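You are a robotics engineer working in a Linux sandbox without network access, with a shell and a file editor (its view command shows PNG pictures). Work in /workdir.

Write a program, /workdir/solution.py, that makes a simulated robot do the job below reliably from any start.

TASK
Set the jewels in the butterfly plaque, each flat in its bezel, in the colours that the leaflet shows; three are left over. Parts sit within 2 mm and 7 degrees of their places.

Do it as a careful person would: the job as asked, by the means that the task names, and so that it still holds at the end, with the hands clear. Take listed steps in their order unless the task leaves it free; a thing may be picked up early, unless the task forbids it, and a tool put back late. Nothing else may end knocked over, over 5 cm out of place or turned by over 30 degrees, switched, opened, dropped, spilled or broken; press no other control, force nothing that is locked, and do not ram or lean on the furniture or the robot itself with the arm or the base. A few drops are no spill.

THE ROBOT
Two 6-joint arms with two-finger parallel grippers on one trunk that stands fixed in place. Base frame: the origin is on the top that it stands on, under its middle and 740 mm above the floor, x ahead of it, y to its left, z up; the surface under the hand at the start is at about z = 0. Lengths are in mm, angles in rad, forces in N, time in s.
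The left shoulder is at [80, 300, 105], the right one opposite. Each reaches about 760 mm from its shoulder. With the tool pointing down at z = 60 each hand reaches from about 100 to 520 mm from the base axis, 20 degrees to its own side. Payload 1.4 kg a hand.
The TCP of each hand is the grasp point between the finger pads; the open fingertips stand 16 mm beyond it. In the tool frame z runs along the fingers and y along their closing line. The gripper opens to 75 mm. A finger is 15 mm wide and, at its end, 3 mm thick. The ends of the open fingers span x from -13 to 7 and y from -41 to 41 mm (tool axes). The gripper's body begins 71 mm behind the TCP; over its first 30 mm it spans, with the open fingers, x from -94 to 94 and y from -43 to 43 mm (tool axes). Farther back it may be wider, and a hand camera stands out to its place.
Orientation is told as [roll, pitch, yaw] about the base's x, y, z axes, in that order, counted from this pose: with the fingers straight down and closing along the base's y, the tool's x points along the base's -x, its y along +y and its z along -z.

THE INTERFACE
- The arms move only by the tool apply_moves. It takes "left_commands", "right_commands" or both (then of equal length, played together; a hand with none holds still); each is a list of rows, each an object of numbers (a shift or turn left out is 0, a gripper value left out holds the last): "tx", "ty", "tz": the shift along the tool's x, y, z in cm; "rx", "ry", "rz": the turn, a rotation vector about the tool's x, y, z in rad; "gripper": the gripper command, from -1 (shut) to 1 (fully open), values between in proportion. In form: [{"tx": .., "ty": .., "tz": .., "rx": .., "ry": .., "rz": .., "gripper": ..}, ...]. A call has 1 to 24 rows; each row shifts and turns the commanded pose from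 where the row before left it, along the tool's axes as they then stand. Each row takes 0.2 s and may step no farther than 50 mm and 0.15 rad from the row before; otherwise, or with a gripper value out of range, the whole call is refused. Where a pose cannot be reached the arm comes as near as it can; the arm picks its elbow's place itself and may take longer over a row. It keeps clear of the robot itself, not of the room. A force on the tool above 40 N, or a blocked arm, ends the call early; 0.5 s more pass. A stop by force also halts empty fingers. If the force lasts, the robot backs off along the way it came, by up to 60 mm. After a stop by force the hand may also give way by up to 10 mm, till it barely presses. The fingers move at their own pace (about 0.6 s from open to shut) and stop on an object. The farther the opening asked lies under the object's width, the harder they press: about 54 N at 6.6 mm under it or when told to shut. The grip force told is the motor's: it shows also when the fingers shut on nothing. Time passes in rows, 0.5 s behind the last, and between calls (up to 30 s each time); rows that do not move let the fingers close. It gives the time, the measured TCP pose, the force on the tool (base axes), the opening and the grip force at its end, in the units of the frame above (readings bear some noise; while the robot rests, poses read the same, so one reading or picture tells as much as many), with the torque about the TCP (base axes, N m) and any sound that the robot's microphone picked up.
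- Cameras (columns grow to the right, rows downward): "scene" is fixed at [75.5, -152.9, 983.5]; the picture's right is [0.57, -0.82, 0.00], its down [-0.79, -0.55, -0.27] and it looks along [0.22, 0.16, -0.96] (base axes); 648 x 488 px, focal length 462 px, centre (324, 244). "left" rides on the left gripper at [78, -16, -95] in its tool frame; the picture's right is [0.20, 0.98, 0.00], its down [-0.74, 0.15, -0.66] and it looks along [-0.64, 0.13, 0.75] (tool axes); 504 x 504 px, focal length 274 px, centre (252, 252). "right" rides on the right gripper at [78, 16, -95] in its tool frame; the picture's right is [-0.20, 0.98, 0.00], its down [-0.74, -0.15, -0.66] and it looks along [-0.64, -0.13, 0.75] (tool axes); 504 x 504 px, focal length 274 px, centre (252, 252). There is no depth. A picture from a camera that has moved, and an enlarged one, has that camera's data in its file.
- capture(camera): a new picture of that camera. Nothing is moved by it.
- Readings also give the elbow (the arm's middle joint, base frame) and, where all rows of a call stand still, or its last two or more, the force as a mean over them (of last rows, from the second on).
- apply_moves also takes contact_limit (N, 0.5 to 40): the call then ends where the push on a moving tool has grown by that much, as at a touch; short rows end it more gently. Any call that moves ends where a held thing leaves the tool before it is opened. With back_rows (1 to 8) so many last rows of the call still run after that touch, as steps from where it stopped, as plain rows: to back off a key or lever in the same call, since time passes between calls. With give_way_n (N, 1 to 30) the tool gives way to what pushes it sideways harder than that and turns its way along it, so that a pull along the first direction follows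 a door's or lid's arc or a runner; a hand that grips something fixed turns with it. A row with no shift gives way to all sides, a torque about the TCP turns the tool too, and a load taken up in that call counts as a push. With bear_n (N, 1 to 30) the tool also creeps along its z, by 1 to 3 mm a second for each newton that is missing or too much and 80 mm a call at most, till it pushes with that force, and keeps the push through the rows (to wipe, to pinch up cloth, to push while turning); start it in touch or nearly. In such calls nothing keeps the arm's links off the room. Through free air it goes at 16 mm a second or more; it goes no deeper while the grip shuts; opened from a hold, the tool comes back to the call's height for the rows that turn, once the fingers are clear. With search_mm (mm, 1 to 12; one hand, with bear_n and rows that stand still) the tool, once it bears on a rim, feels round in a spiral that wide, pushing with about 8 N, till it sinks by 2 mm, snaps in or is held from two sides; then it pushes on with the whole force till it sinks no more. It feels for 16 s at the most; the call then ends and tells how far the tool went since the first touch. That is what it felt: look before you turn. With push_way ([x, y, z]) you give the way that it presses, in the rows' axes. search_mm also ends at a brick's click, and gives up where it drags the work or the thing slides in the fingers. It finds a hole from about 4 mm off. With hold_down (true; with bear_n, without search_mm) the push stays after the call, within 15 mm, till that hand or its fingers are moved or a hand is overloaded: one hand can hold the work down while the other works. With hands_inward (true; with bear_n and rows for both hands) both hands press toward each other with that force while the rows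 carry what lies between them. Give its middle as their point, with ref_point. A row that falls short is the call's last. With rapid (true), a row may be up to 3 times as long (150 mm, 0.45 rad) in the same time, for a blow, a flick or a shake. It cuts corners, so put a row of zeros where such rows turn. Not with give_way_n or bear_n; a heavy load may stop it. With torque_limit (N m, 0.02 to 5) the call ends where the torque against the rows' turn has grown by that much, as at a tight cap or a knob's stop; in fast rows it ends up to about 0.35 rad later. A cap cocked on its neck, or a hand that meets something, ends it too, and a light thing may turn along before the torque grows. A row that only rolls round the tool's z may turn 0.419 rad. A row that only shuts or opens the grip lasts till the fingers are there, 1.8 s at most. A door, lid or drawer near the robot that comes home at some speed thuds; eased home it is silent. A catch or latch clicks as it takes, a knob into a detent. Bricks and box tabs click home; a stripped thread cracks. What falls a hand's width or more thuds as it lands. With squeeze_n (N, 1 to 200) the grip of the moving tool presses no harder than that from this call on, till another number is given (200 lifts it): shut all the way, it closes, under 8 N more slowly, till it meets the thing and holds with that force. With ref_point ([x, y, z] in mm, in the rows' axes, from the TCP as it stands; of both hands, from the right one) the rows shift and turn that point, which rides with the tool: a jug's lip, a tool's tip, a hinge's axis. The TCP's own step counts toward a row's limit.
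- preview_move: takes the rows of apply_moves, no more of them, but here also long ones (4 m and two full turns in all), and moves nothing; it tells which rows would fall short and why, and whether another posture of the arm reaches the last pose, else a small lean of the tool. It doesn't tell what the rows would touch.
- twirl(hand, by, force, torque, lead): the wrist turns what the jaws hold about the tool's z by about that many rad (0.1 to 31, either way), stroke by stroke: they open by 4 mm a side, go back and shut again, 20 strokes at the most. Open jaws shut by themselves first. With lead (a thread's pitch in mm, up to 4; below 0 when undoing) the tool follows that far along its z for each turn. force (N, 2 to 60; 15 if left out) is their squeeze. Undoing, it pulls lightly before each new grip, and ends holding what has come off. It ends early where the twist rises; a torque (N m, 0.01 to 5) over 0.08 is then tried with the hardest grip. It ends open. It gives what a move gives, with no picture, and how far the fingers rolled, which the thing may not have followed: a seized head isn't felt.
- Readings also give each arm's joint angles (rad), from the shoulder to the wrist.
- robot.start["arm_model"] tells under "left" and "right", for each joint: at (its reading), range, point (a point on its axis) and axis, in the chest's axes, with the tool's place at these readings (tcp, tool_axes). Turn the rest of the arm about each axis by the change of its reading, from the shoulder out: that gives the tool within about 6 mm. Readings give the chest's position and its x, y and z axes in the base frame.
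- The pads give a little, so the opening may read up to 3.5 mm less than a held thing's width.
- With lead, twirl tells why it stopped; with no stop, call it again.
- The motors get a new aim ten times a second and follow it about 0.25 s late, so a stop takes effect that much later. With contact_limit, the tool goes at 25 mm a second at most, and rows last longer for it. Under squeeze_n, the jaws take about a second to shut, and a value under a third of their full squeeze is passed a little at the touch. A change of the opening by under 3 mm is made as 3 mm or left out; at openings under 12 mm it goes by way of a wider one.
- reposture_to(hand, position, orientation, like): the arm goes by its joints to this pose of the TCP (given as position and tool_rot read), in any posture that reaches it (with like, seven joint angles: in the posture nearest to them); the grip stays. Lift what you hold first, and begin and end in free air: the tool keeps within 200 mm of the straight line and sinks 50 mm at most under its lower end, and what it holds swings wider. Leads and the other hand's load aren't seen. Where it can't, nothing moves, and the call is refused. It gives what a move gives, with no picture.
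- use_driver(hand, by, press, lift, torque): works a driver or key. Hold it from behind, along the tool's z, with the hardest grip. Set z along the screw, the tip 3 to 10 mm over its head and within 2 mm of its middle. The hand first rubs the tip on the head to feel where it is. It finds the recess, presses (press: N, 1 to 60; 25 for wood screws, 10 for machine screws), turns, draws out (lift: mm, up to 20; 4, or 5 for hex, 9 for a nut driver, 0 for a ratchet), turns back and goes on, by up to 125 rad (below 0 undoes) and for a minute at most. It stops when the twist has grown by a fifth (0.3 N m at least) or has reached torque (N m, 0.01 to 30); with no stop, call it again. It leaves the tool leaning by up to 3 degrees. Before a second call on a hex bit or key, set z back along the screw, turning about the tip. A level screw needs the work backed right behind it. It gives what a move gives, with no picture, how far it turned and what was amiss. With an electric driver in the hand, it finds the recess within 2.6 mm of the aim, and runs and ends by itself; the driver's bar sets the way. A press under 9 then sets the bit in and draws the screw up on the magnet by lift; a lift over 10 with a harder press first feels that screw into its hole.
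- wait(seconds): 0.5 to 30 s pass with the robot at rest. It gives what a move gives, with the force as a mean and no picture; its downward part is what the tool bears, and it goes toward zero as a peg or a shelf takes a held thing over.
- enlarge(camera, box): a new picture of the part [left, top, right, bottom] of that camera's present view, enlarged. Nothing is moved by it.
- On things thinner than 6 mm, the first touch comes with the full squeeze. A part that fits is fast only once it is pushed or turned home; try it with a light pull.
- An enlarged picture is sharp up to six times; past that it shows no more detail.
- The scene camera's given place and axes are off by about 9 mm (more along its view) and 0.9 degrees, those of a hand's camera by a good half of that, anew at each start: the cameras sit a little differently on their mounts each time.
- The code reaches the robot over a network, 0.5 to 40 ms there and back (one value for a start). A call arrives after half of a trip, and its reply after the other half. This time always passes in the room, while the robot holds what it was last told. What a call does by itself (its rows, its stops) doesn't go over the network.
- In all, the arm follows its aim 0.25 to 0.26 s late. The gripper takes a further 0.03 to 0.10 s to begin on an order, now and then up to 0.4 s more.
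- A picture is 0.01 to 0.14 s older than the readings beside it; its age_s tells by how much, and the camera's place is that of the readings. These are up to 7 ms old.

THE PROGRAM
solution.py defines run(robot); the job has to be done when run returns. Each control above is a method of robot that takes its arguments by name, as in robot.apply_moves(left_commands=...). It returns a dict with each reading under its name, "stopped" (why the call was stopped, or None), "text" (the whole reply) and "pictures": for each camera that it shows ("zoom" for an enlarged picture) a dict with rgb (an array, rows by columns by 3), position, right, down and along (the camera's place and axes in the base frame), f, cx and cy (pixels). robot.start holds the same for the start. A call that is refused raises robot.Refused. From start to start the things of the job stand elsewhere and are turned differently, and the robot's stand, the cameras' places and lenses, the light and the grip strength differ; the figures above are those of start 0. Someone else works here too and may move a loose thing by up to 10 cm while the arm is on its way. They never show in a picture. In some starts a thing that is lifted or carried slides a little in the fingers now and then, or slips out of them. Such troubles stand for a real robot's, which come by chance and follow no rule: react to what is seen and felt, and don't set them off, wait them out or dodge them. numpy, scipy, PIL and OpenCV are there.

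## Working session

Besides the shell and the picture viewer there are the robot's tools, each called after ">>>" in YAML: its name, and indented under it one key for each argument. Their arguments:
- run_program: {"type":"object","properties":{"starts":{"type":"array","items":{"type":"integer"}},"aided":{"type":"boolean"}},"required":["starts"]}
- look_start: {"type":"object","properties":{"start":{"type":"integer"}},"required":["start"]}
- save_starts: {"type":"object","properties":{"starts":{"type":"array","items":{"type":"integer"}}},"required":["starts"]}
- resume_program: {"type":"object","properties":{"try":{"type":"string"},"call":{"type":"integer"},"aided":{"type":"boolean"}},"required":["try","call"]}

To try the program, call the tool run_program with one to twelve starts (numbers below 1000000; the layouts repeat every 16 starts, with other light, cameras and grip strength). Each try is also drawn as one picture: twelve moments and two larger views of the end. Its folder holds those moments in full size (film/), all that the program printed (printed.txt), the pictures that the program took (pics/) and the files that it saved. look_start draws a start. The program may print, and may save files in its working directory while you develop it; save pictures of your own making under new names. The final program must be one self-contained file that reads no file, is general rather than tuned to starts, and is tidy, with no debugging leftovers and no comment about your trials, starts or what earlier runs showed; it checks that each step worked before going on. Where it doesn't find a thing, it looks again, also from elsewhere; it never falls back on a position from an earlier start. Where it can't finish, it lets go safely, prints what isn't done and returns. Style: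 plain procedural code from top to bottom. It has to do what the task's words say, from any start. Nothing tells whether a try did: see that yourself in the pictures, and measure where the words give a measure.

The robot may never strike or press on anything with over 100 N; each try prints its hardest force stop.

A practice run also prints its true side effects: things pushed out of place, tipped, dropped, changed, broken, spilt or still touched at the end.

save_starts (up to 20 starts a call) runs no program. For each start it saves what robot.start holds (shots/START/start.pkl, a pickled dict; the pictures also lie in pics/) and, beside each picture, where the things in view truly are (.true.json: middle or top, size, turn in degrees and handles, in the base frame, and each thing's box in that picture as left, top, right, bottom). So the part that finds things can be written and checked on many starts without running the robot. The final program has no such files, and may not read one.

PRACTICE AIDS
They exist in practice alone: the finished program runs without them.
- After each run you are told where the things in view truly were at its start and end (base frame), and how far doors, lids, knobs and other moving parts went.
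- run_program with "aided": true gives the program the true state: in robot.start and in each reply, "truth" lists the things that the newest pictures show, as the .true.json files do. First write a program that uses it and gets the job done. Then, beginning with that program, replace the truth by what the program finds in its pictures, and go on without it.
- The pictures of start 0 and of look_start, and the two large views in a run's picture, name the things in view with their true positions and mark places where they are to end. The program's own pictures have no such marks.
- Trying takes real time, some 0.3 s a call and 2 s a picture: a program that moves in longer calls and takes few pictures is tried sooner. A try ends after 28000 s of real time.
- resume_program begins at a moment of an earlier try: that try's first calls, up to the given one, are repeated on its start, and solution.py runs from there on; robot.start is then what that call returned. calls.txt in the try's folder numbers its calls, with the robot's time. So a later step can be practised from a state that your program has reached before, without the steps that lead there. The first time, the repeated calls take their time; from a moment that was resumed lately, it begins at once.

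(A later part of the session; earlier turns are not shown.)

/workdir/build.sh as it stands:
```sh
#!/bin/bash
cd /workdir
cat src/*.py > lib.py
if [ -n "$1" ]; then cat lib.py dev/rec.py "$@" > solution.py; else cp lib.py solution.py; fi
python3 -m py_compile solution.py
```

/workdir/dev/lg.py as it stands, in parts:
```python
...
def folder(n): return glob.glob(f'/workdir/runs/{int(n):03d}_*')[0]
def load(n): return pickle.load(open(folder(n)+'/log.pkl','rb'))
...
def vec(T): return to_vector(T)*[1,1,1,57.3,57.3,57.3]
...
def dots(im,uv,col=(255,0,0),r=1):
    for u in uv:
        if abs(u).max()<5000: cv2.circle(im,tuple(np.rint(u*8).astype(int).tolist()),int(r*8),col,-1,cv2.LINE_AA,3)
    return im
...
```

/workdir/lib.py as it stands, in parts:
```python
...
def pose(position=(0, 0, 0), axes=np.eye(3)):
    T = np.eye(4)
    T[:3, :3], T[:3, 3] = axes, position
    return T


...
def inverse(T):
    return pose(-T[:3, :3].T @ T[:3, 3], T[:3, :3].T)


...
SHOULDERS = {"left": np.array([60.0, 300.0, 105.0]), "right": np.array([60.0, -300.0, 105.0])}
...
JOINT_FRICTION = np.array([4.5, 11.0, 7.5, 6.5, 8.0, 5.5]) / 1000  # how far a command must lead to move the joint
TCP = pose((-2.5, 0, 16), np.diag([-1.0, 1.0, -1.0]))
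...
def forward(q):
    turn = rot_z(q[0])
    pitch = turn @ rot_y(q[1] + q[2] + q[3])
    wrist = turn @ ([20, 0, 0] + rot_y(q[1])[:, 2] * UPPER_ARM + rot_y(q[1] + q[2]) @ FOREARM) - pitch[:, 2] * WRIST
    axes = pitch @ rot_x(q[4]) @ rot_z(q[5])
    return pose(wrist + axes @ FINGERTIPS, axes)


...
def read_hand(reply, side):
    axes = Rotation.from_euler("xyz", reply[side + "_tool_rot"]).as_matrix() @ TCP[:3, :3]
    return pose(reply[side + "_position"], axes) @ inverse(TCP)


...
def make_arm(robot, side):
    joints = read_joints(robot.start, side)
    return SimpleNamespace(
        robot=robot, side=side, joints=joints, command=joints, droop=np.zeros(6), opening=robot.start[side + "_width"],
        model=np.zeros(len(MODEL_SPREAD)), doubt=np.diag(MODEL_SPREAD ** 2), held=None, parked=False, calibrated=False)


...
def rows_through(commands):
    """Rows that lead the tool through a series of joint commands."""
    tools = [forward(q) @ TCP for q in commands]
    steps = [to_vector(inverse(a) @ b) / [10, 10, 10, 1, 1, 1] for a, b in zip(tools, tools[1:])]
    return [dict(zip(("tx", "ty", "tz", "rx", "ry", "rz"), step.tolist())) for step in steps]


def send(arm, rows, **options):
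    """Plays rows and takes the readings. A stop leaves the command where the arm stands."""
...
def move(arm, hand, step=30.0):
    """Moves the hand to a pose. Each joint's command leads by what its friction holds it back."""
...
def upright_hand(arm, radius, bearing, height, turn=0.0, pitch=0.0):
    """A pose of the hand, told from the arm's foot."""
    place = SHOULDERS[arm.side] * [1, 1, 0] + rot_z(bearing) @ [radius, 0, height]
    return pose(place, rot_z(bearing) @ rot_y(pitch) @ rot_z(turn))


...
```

View /workdir/tmp/a.png

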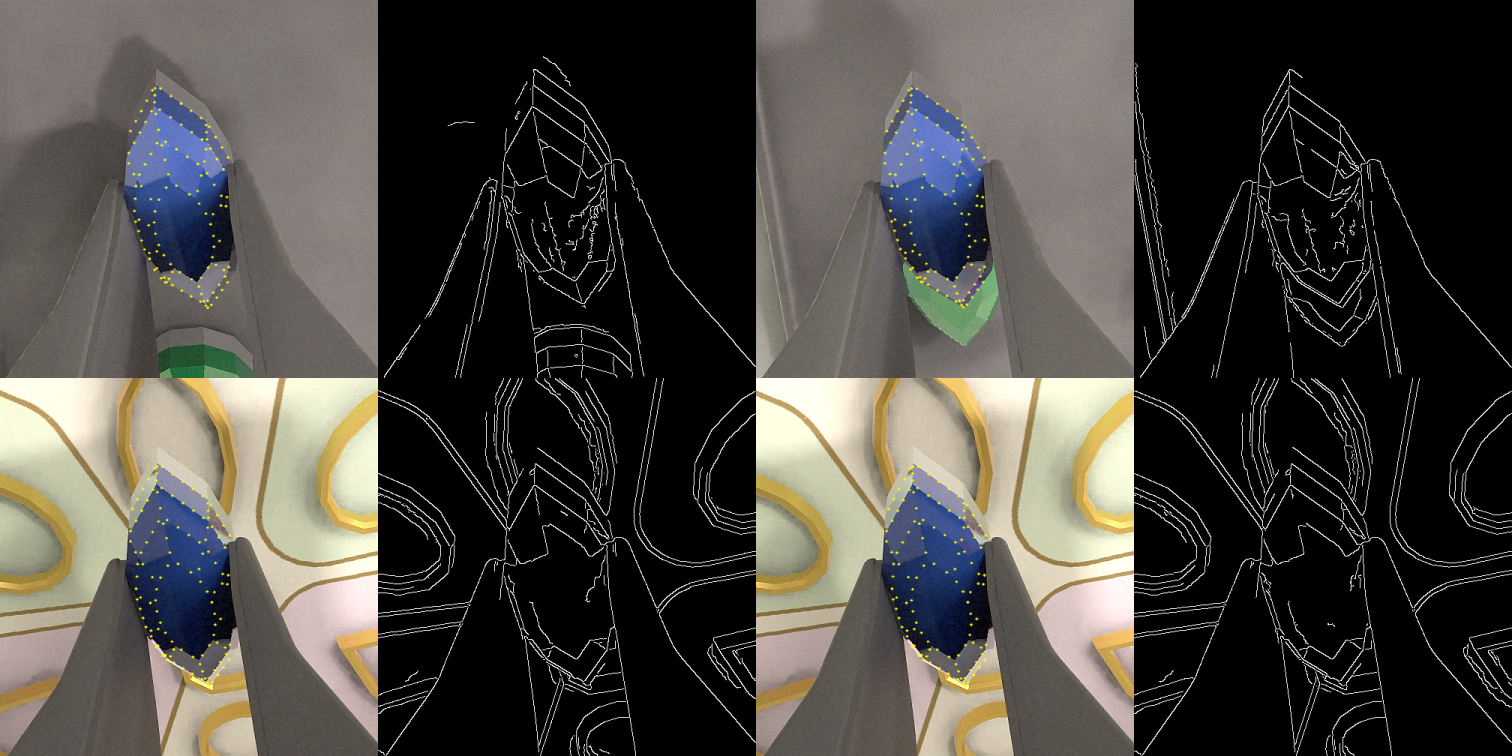

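```bash
cd /workdir && cat > dev/x2.py <<'E'
def _run(robot):
    rng=np.random.default_rng(0);D=[]
    for side,r,b in (('left',260,-0.3),('right',420,0.6)):
        arm=make_arm(robot,side);move(arm,upright_hand(arm,r,b,70));c0=arm.command.copy()
        def go(cs,tag):
            before=arm.command;arm.command=cs[-1];send(arm,rows_through([before]+list(cs)));D.append((side,tag,arm.command.copy(),arm.joints.copy()))
        # slow staircase
        for k in list(range(1,13))+list(range(11,-13,-1))+list(range(-11,13)): go([c0+k*0.002],'stair')
        for n in (1,4):
            for i in range(40):
                c=c0+rng.uniform(-1,1,6)*0.02;go([arm.command+(c-arm.command)*(k+1)/n for k in range(n)],'rand%d'%n)
        for i in range(25):
            c=c0+rng.uniform(-1,1,6)*0.008
            go([c+JOINT_FRICTION*a for a in (1.5,1.5,-1.3,-1.3,1.1,1.1,-0.9,-0.9,0.7,0.7,-0.5,-0.5,0)],'dither')
        for i in range(25):
            c=c0+rng.uniform(-1,1,6)*0.008
            go([c+JOINT_FRICTION*a*(-1)**k for k,a in enumerate(np.linspace(2.2,0,14))],'dither1')
        for i in range(3): go([arm.command],'still')
        move(arm,upright_hand(arm,300,0,100))
    pickle.dump(D,open('d.pkl','wb'))
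E
./build.sh dev/x2.py
```

```text
(no output)
```

>>> run_program:
  starts: [5]

```text
start 5: the program ran to its end; ended at 587 s after 390 calls; force stops 0; side effects: none; picture: runs/008_start5/film.png
truly, at the start (base frame, mm): butterfly plaque middle [255.0, -28.0, 12.0], turned 2.0 degrees; yellow round jewel middle [345.0, 221.0, 12.0], turned 8.0 degrees; red oblong jewel middle [193.0, -229.0, 12.0], turned -2.0 degrees; blue marquise jewel middle [255.0, -300.0, 12.0], turned 8.0 degrees; purple teardrop jewel middle [191.0, -297.0, 12.0], turned -19.0 degrees; pink round jewel middle [282.0, 202.0, 12.0], turned -8.0 degrees; teal hexagon jewel middle [259.0, -233.0, 12.0], turned 17.0 degrees; green oval jewel middle [325.0, 286.0, 12.0], turned 29.0 degrees; orange square jewel middle [262.0, 267.0, 12.0], turned 18.0 degrees; purple teardrop jewel middle [392.0, -239.0, 12.0], turned 19.0 degrees; pink round jewel middle [199.0, 247.0, 12.0], turned 21.0 degrees; teal hexagon jewel middle [387.0, -308.0, 12.0], turned 31.0 degrees; green oval jewel middle [408.0, 240.0, 12.0], turned -4.0 degrees; orange square jewel middle [325.0, -236.0, 12.0], turned 1.0 degrees; blue round jewel middle [388.0, 305.0, 12.0], turned 16.0 degrees; green teardrop jewel middle [323.0, -304.0, 12.0], turned 3.0 degrees
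truly, at the end (base frame, mm): butterfly plaque middle [255.0, -28.0, 12.0], turned 2.0 degrees; yellow round jewel middle [345.0, 221.0, 12.0], turned 8.0 degrees; red oblong jewel middle [193.0, -229.0, 12.0], turned -2.0 degrees; blue marquise jewel middle [255.0, -300.0, 12.0], turned 8.0 degrees; purple teardrop jewel middle [191.0, -297.0, 12.0], turned -19.0 degrees; pink round jewel middle [282.0, 202.0, 12.0], turned -8.0 degrees; teal hexagon jewel middle [259.0, -233.0, 12.0], turned 17.0 degrees; green oval jewel middle [325.0, 286.0, 12.0], turned 29.0 degrees; orange square jewel middle [262.0, 267.0, 12.0], turned 18.0 degrees; purple teardrop jewel middle [392.0, -239.0, 12.0], turned 19.0 degrees; pink round jewel middle [199.0, 247.0, 12.0], turned 21.0 degrees; teal hexagon jewel middle [387.0, -308.0, 12.0], turned 31.0 degrees; green oval jewel middle [408.0, 240.0, 12.0], turned -4.0 degrees; orange square jewel middle [325.0, -236.0, 12.0], turned 1.0 degrees; blue round jewel middle [388.0, 305.0, 12.0], turned 16.0 degrees; green teardrop jewel middle [323.0, -304.0, 12.0], turned 3.0 degrees
calls 390 robot time 586.8 real 426 cpu 1
```

```bash
cd /workdir && cat > dev/a2.py <<'E'
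from lg import *
D=pickle.load(open(folder(8)+'/d.pkl','rb'));rows=[]
for side in('left','right'):
    E=[d for d in D if d[0]==side];C=np.array([d[2] for d in E])*1000;Q=np.array([d[3] for d in E])*1000;tag=np.array([d[1] for d in E]);c0=C[0]-2
    dq=np.diff(Q,axis=0,prepend=Q[:1]);r1=[];r2=[]
    for j in range(6):
        im=np.full((250,250,3),255,np.uint8);P=np.c_[C[:,j]-c0[j],-(Q[:,j]-c0[j])][tag=='stair']*4.5+125
        cv2.line(im,(0,250),(250,0),(200,200,200));cv2.polylines(im,[P.astype(np.int32)],False,(0,0,0));dots(im,P,r=1.5);r1.append(im)
        im=np.full((250,250,3),255,np.uint8);cv2.line(im,(0,125),(250,125),(200,200,200));cv2.line(im,(125,0),(125,250),(200,200,200))
        for y in(-20,-10,10,20): cv2.line(im,(0,125+5*y),(250,125+5*y),(235,235,235))
        for t,col in(('rand1',(255,0,0)),('rand4',(0,0,255))): dots(im,np.c_[dq[:,j]*4,-(C-Q)[:,j]*5][tag==t]+125,col,2)
        r2.append(im)
    rows+=[np.hstack(r1),np.hstack(r2)]
    for t in('dither','dither1','still'): print(side,t,(C-Q)[tag==t].mean(0),(C-Q)[tag==t].std(0))
cv2.imwrite('tmp/a.png',np.vstack(rows)[:,:,::-1])
E
python3 dev/a2.py
```

```text
left dither [ 2.61 -0.97 -2.93  1.17  2.31 -3.59] [2.21 2.28 3.41 2.67 1.32 2.65]
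left dither1 [ 6.13 -4.43  5.52 -5.32  0.53 -8.66] [2.99 2.37 2.39 2.65 1.16 3.  ]
left still [  9.66  -4.21   7.55  -5.05  -1.24 -12.6 ] [0. 0. 0. 0. 0. 0.]
right dither [  0.78  10.07 -21.85   8.92  -2.1   -1.13] [1.45 4.33 8.64 4.44 0.94 1.77]
right dither1 [ -0.75  12.22 -23.36   8.83  -1.02   0.63] [1.58 4.87 8.5  4.26 1.43 1.94]
right still [ -0.55  12.29 -18.96   5.96  -0.27   2.78] [0.03 0.43 0.76 0.33 0.   0.03]
```

View /workdir/tmp/a.png

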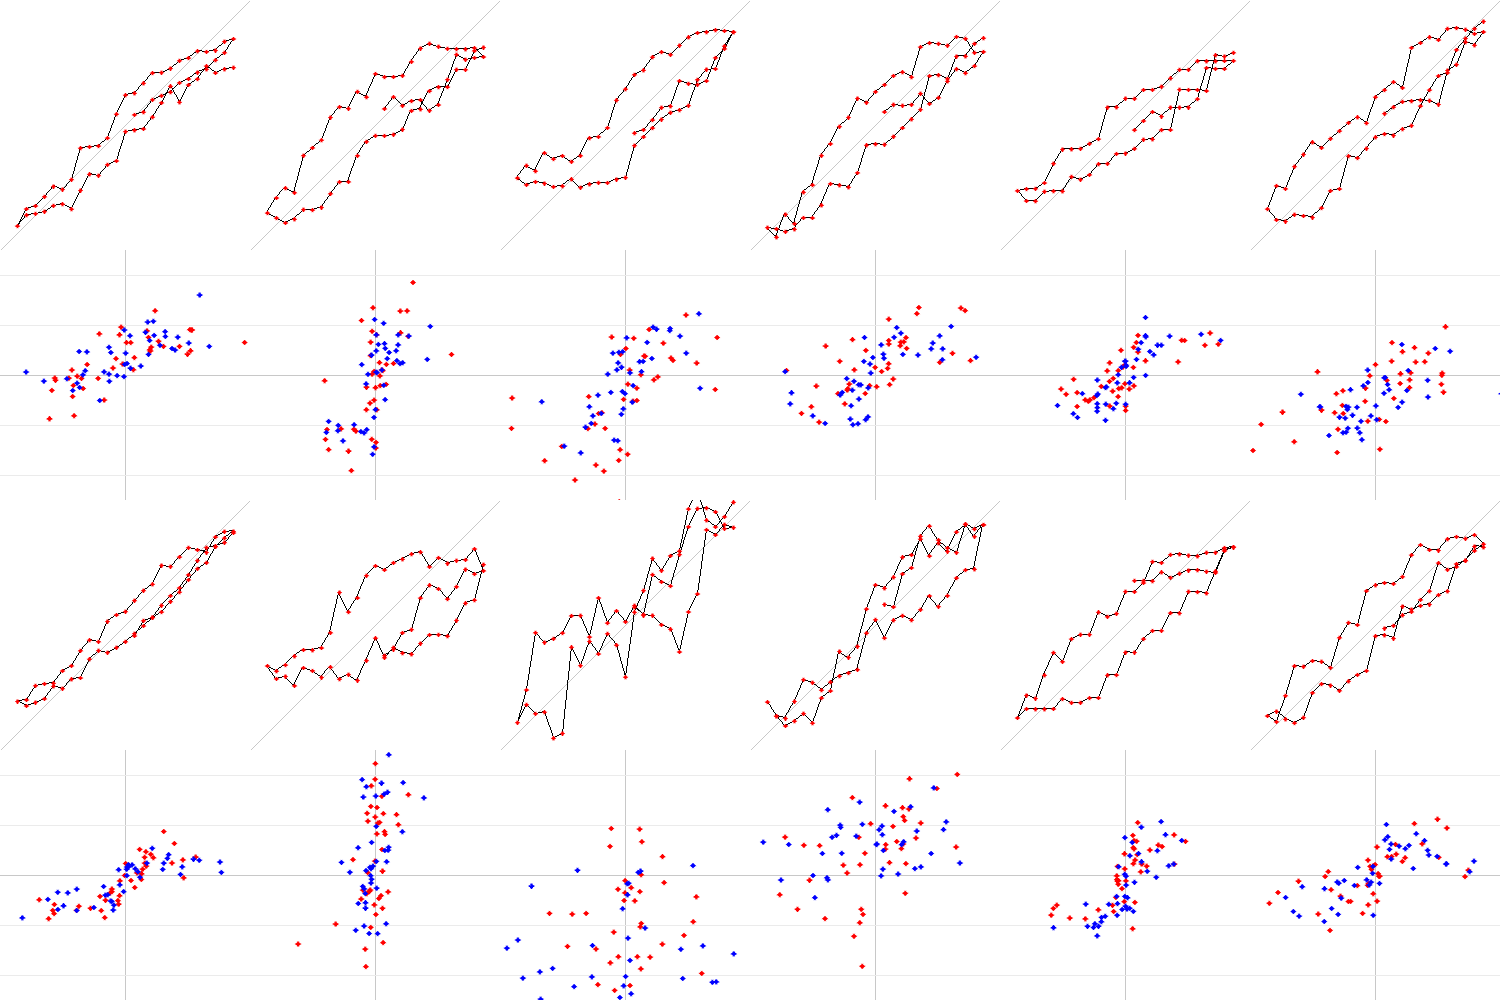

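```bash
cd /workdir && cat > dev/a3.py <<'E'
from lg import *
D=pickle.load(open(folder(8)+'/d.pkl','rb'));L=[e for e in load(8) if e['kind']=='apply_moves'];rows=[]
def qread(r,h):
    a=np.array(r[h+'_joint angles'])[[0,1,3,4,5,6]]-[0,0,np.pi/2,np.pi/2,np.pi/2,0]
    return a*([-1,1,1,1,1,1] if h=='left' else [1,1,1,1,-1,-1])
for side in('left','right'):
    E=[d for d in D if d[0]==side];R=[e['r'] for e in L if side+'_commands' in e['kw']][1:-1];assert len(R)==len(E)
    C=np.array([d[2] for d in E])*1000;Q=np.array([qread(r,side) for r in R])*1000;tag=np.array([d[1] for d in E]);c0=C[0]-2
    dd=np.array([vec(inverse(pose(SHOULDERS[side])@forward(qread(r,side)))@read_hand(r,side)) for r in R]);print('pose-fk',dd.mean(0),dd.std(0));print(R[5][side+'_joint angles'],R[5][side+'_elbow'])
    dq=np.diff(Q,axis=0,prepend=Q[:1]);r1=[];r2=[]
    for j in range(6):
        im=np.full((250,250,3),255,np.uint8);P=np.c_[C[:,j]-c0[j],-(Q[:,j]-c0[j])][tag=='stair']*4.5+125
        cv2.line(im,(0,250),(250,0),(200,200,200));cv2.polylines(im,[P.astype(np.int32)],False,(0,0,0));dots(im,P,r=1.5);r1.append(im)
        im=np.full((250,250,3),255,np.uint8);cv2.line(im,(0,125),(250,125),(200,200,200));cv2.line(im,(125,0),(125,250),(200,200,200))
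        for y in(-20,-10,10,20): cv2.line(im,(0,125+5*y),(250,125+5*y),(235,235,235))
        for t,col in(('rand1',(255,0,0)),('rand4',(0,0,255))): dots(im,np.c_[dq[:,j]*4,-(C-Q)[:,j]*5][tag==t]+125,col,2)
        r2.append(im)
    rows+=[np.hstack(r1),np.hstack(r2)]
    for t in('dither','dither1','still'): print(side,t,(C-Q)[tag==t].mean(0),(C-Q)[tag==t].std(0))
cv2.imwrite('tmp/a.png',np.vstack(rows)[:,:,::-1])
E
python3 dev/a3.py
```

```text
pose-fk [-0.01 -0.04  0.03 -0.    0.01 -0.01] [0.25 0.22 0.23 0.03 0.07 0.06]
[0.297, 0.119, 0.0, 1.866, 1.168, 1.583, 0.0] [109.0, 285.1, 366.8]
left dither [ 2.71 -0.42 -3.15  1.49  2.37 -3.92] [2.34 2.28 3.16 2.59 1.11 2.59]
left dither1 [ 6.03 -4.28  5.19 -4.91  0.53 -8.48] [2.88 2.21 2.58 2.64 1.13 2.82]
left still [  8.98  -4.03   6.57  -4.65  -1.42 -12.92] [0. 0. 0. 0. 0. 0.]
pose-fk [-0.02  0.03  0.09  0.01 -0.    0.01] [0.23 0.3  0.3  0.04 0.06 0.06]
[0.611, 0.836, 0.0, 0.822, 1.518, 1.567, -0.012] [236.8, -176.0, 281.8]
right dither [  0.88   9.78 -21.77   9.14  -2.01  -1.1 ] [1.43 4.59 9.25 4.38 1.24 1.85]
right dither1 [ -0.69  12.39 -23.96   9.22  -0.83   0.61] [1.89 4.91 8.75 4.48 1.35 1.8 ]
right still [  0.03  14.6  -21.06   6.6   -0.1    2.21] [0.   0.   0.47 0.   0.   0.  ]
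```

```bash
cd /workdir && cat > dev/a4.py <<'E'
from lg import *
D=pickle.load(open(folder(8)+'/d.pkl','rb'));L=[e for e in load(8) if e['kind']=='apply_moves'];rows=[]
for side in('left','right'):
    E=[d for d in D if d[0]==side];R=[e for e in L if side+'_commands' in e['kw']][1:-1]
    V=np.array([vec(inverse(forward(d[2])@TCP)@forward(d[3])@TCP) for d in E]);print(R[3]['kw']);r=[]
    for j in range(6):
        im=np.full((160,760,3),255,np.uint8);cv2.line(im,(0,80),(760,80),(200,200,200));P=np.c_[np.arange(len(V))*3.9,80-V[:,j]*(12 if j<3 else 60)]
        cv2.polylines(im,[P.astype(np.int32)],False,(0,0,0));dots(im,P,r=1.5);r.append(im)
    rows.append(np.vstack(r))
    tag=np.array([d[1] for d in E])
    for t in('dither','dither1'): print(t,V[tag==t].std(0),np.diff(V[tag==t],axis=0).std(0)/1.41)
cv2.imwrite('tmp/a.png',np.hstack(rows)[:,:,::-1])
E
python3 dev/a4.py
```

```text
{'left_commands': [{'tx': 0.10865006355177513, 'ty': 0.0739739402707944, 'tz': 0.07927833622457747, 'rx': -0.001987036460692189, 'ry': 0.006026350250699277, 'rz': -0.003909654023898799}]}
dither [0.75 0.68 0.79 0.08 0.11 0.1 ] [0.85 0.67 0.73 0.07 0.11 0.1 ]
dither1 [0.57 0.78 0.45 0.07 0.14 0.13] [0.56 0.63 0.46 0.06 0.13 0.13]
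{'right_commands': [{'tx': 0.08888395773042816, 'ty': 0.10841213217343179, 'tz': 0.11063605722610195, 'rx': -0.0020128257831605566, 'ry': 0.005973306891435059, 'rz': -0.004005034764475909}]}
dither [1.07 0.63 1.86 0.05 0.34 0.1 ] [1.06 0.57 2.19 0.06 0.38 0.1 ]
dither1 [0.84 0.67 2.3  0.08 0.35 0.11] [0.93 0.66 2.58 0.08 0.4  0.12]
```

View /workdir/tmp/a.png

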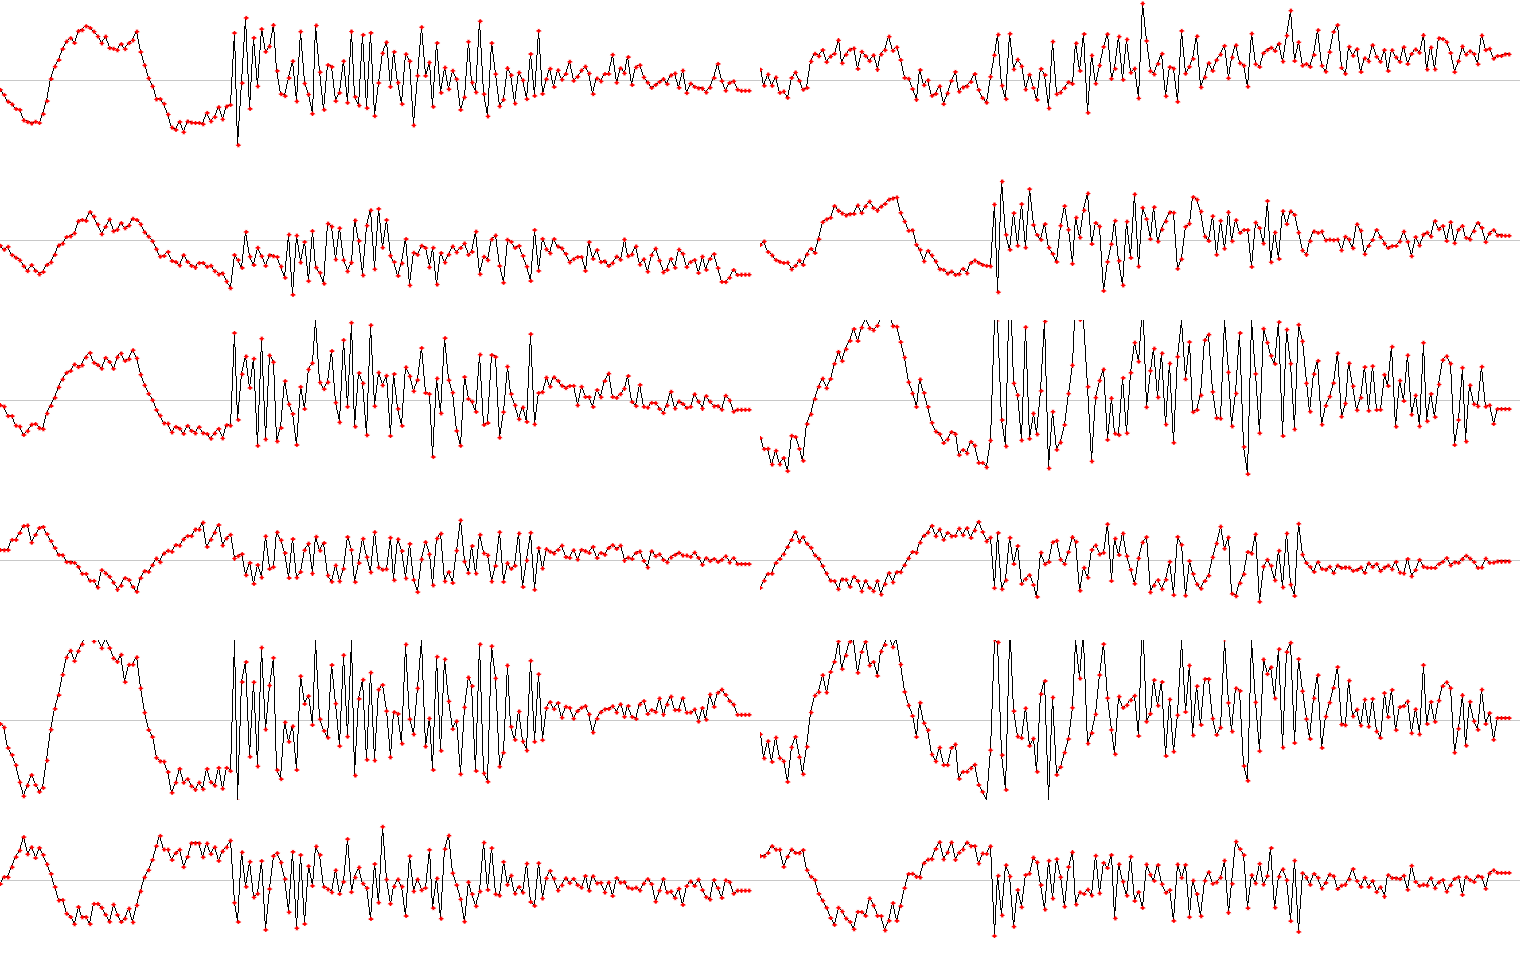

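```bash
cd /workdir && cat > dev/a5.py <<'E'
from lg import *
from scipy.optimize import least_squares
D=pickle.load(open(folder(8)+'/d.pkl','rb'))
for side in('left','right'):
    E=[d for d in D if d[0]==side and d[1][:4] in('stai','rand')];C=np.array([d[2] for d in E])*1000;Q=np.array([d[3] for d in E])*1000
    res=[]
    for j in range(6):
        def f(x):
            F,qs,d=x;out=[]
            for k in range(1,len(E)):
                s=C[k-1,j]-Q[k-1,j]-d;dc=C[k,j]-C[k-1,j];g=np.linspace(0,abs(dc),80)*np.sign(dc)
                need=g+np.sign(dc)*max(F-s*np.sign(dc),-3)*(1-np.exp(-abs(g)/qs))
                out.append(np.interp(abs(dc),np.maximum.accumulate(need*np.sign(dc)),abs(g))*np.sign(dc)-(Q[k,j]-Q[k-1,j]))
            return np.array(out)
        r=least_squares(f,[8,3,0],bounds=([0,.2,-40],[40,30,40]));res.append(r.fun);print(side,j,r.x,r.fun[:59].std().round(2),r.fun[59:].std().round(2))
    res=np.array(res).T;print(np.corrcoef(res.T))
    V=np.array([vec(inverse(forward(Q[0]/1000))@forward((Q[0]+r)/1000)) for r in res]);print(V[:59].std(0),V[59:].std(0))
E
python3 dev/a5.py
```

```text
left 0 [5.77 5.32 3.15] 1.74 2.46
left 1 [10.59  1.14 -1.84] 2.18 3.04
left 2 [10.44  2.13 -3.59] 1.89 4.07
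left 3 [5.83 1.73 1.34] 2.19 3.37
left 4 [6.6  2.16 0.84] 1.94 1.95
left 5 [ 6.72  4.56 -3.82] 2.18 3.67
[[ 1.   -0.03  0.13 -0.12 -0.49 -0.35]
 [-0.03  1.   -0.27  0.39  0.17  0.21]
 [ 0.13 -0.27  1.   -0.49 -0.16 -0.01]
 [-0.12  0.39 -0.49  1.    0.18  0.01]
 [-0.49  0.17 -0.16  0.18  1.    0.3 ]
 [-0.35  0.21 -0.01  0.01  0.3   1.  ]]
[0.64 0.41 0.55 0.11 0.21 0.16] [1.07 0.61 0.99 0.11 0.27 0.19]
right 0 [ 4.59  2.26 -1.35] 1.19 1.58
right 1 [16.42  0.76  3.35] 2.71 2.87
right 2 [  8.06   2.59 -14.56] 5.46 8.8
right 3 [5.04 3.19 5.18] 3.26 5.32
right 4 [ 8.19  2.61 -0.53] 1.83 2.08
right 5 [ 4.97  0.2  -0.06] 2.21 3.0
[[ 1.   -0.06  0.12 -0.19 -0.36 -0.23]
 [-0.06  1.   -0.43  0.49 -0.06  0.11]
 [ 0.12 -0.43  1.   -0.68  0.05 -0.08]
 [-0.19  0.49 -0.68  1.    0.06  0.08]
 [-0.36 -0.06  0.05  0.06  1.    0.13]
 [-0.23  0.11 -0.08  0.08  0.13  1.  ]]
[1.11 0.45 1.14 0.11 0.32 0.14] [1.23 0.69 1.81 0.12 0.34 0.17]
```

```bash
cd /workdir; ls; wc -l src/*.py dev/*.py; cat build.sh
```

```text
__pycache__
build.sh
dev
lib.py
pics
runs
shots
solution.py
src
start0
tmp
   190 src/10_models.py
   109 src/20_pictures.py
    80 src/30_plaque.py
   136 src/40_jewels.py
   172 src/50_arms.py
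   138 src/60_calibration.py
    72 src/70_survey.py
    80 src/80_planning.py
   140 src/85_handling.py
    81 src/90_job.py
     8 dev/a1.py
    15 dev/a2.py
    20 dev/a3.py
    12 dev/a4.py
    17 dev/a5.py
    92 dev/base.py
    25 dev/c1.py
    24 dev/cal3.py
    13 dev/e1.py
    31 dev/e2.py
    22 dev/e3.py
    19 dev/f1.py
     6 dev/g1.py
    20 dev/jw.py
    25 dev/k1.py
    21 dev/k2.py
    18 dev/k3.py
    18 dev/k4.py
    23 dev/lg.py
    36 dev/m1.py
    33 dev/m2.py
    15 dev/m3.py
    35 dev/m4.py
    12 dev/m5.py
    55 dev/m6.py
    58 dev/m7.py
     9 dev/m8.py
    26 dev/m9.py
    60 dev/plq.py
    51 dev/rec.py
     9 dev/t1.py
    21 dev/t2.py
    12 dev/t3.py
    10 dev/t4.py
    24 dev/t5.py
    28 dev/t6.py
    14 dev/t7.py
    26 dev/tr.py
     7 dev/truth.py
     8 dev/v1.py
    23 dev/vis.py
     5 dev/x1.py
    20 dev/x2.py
  2224 total
#!/bin/bash
cd /workdir
cat src/*.py > lib.py
if [ -n "$1" ]; then cat lib.py dev/rec.py "$@" > solution.py; else cp lib.py solution.py; fi
python3 -m py_compile solution.py
```

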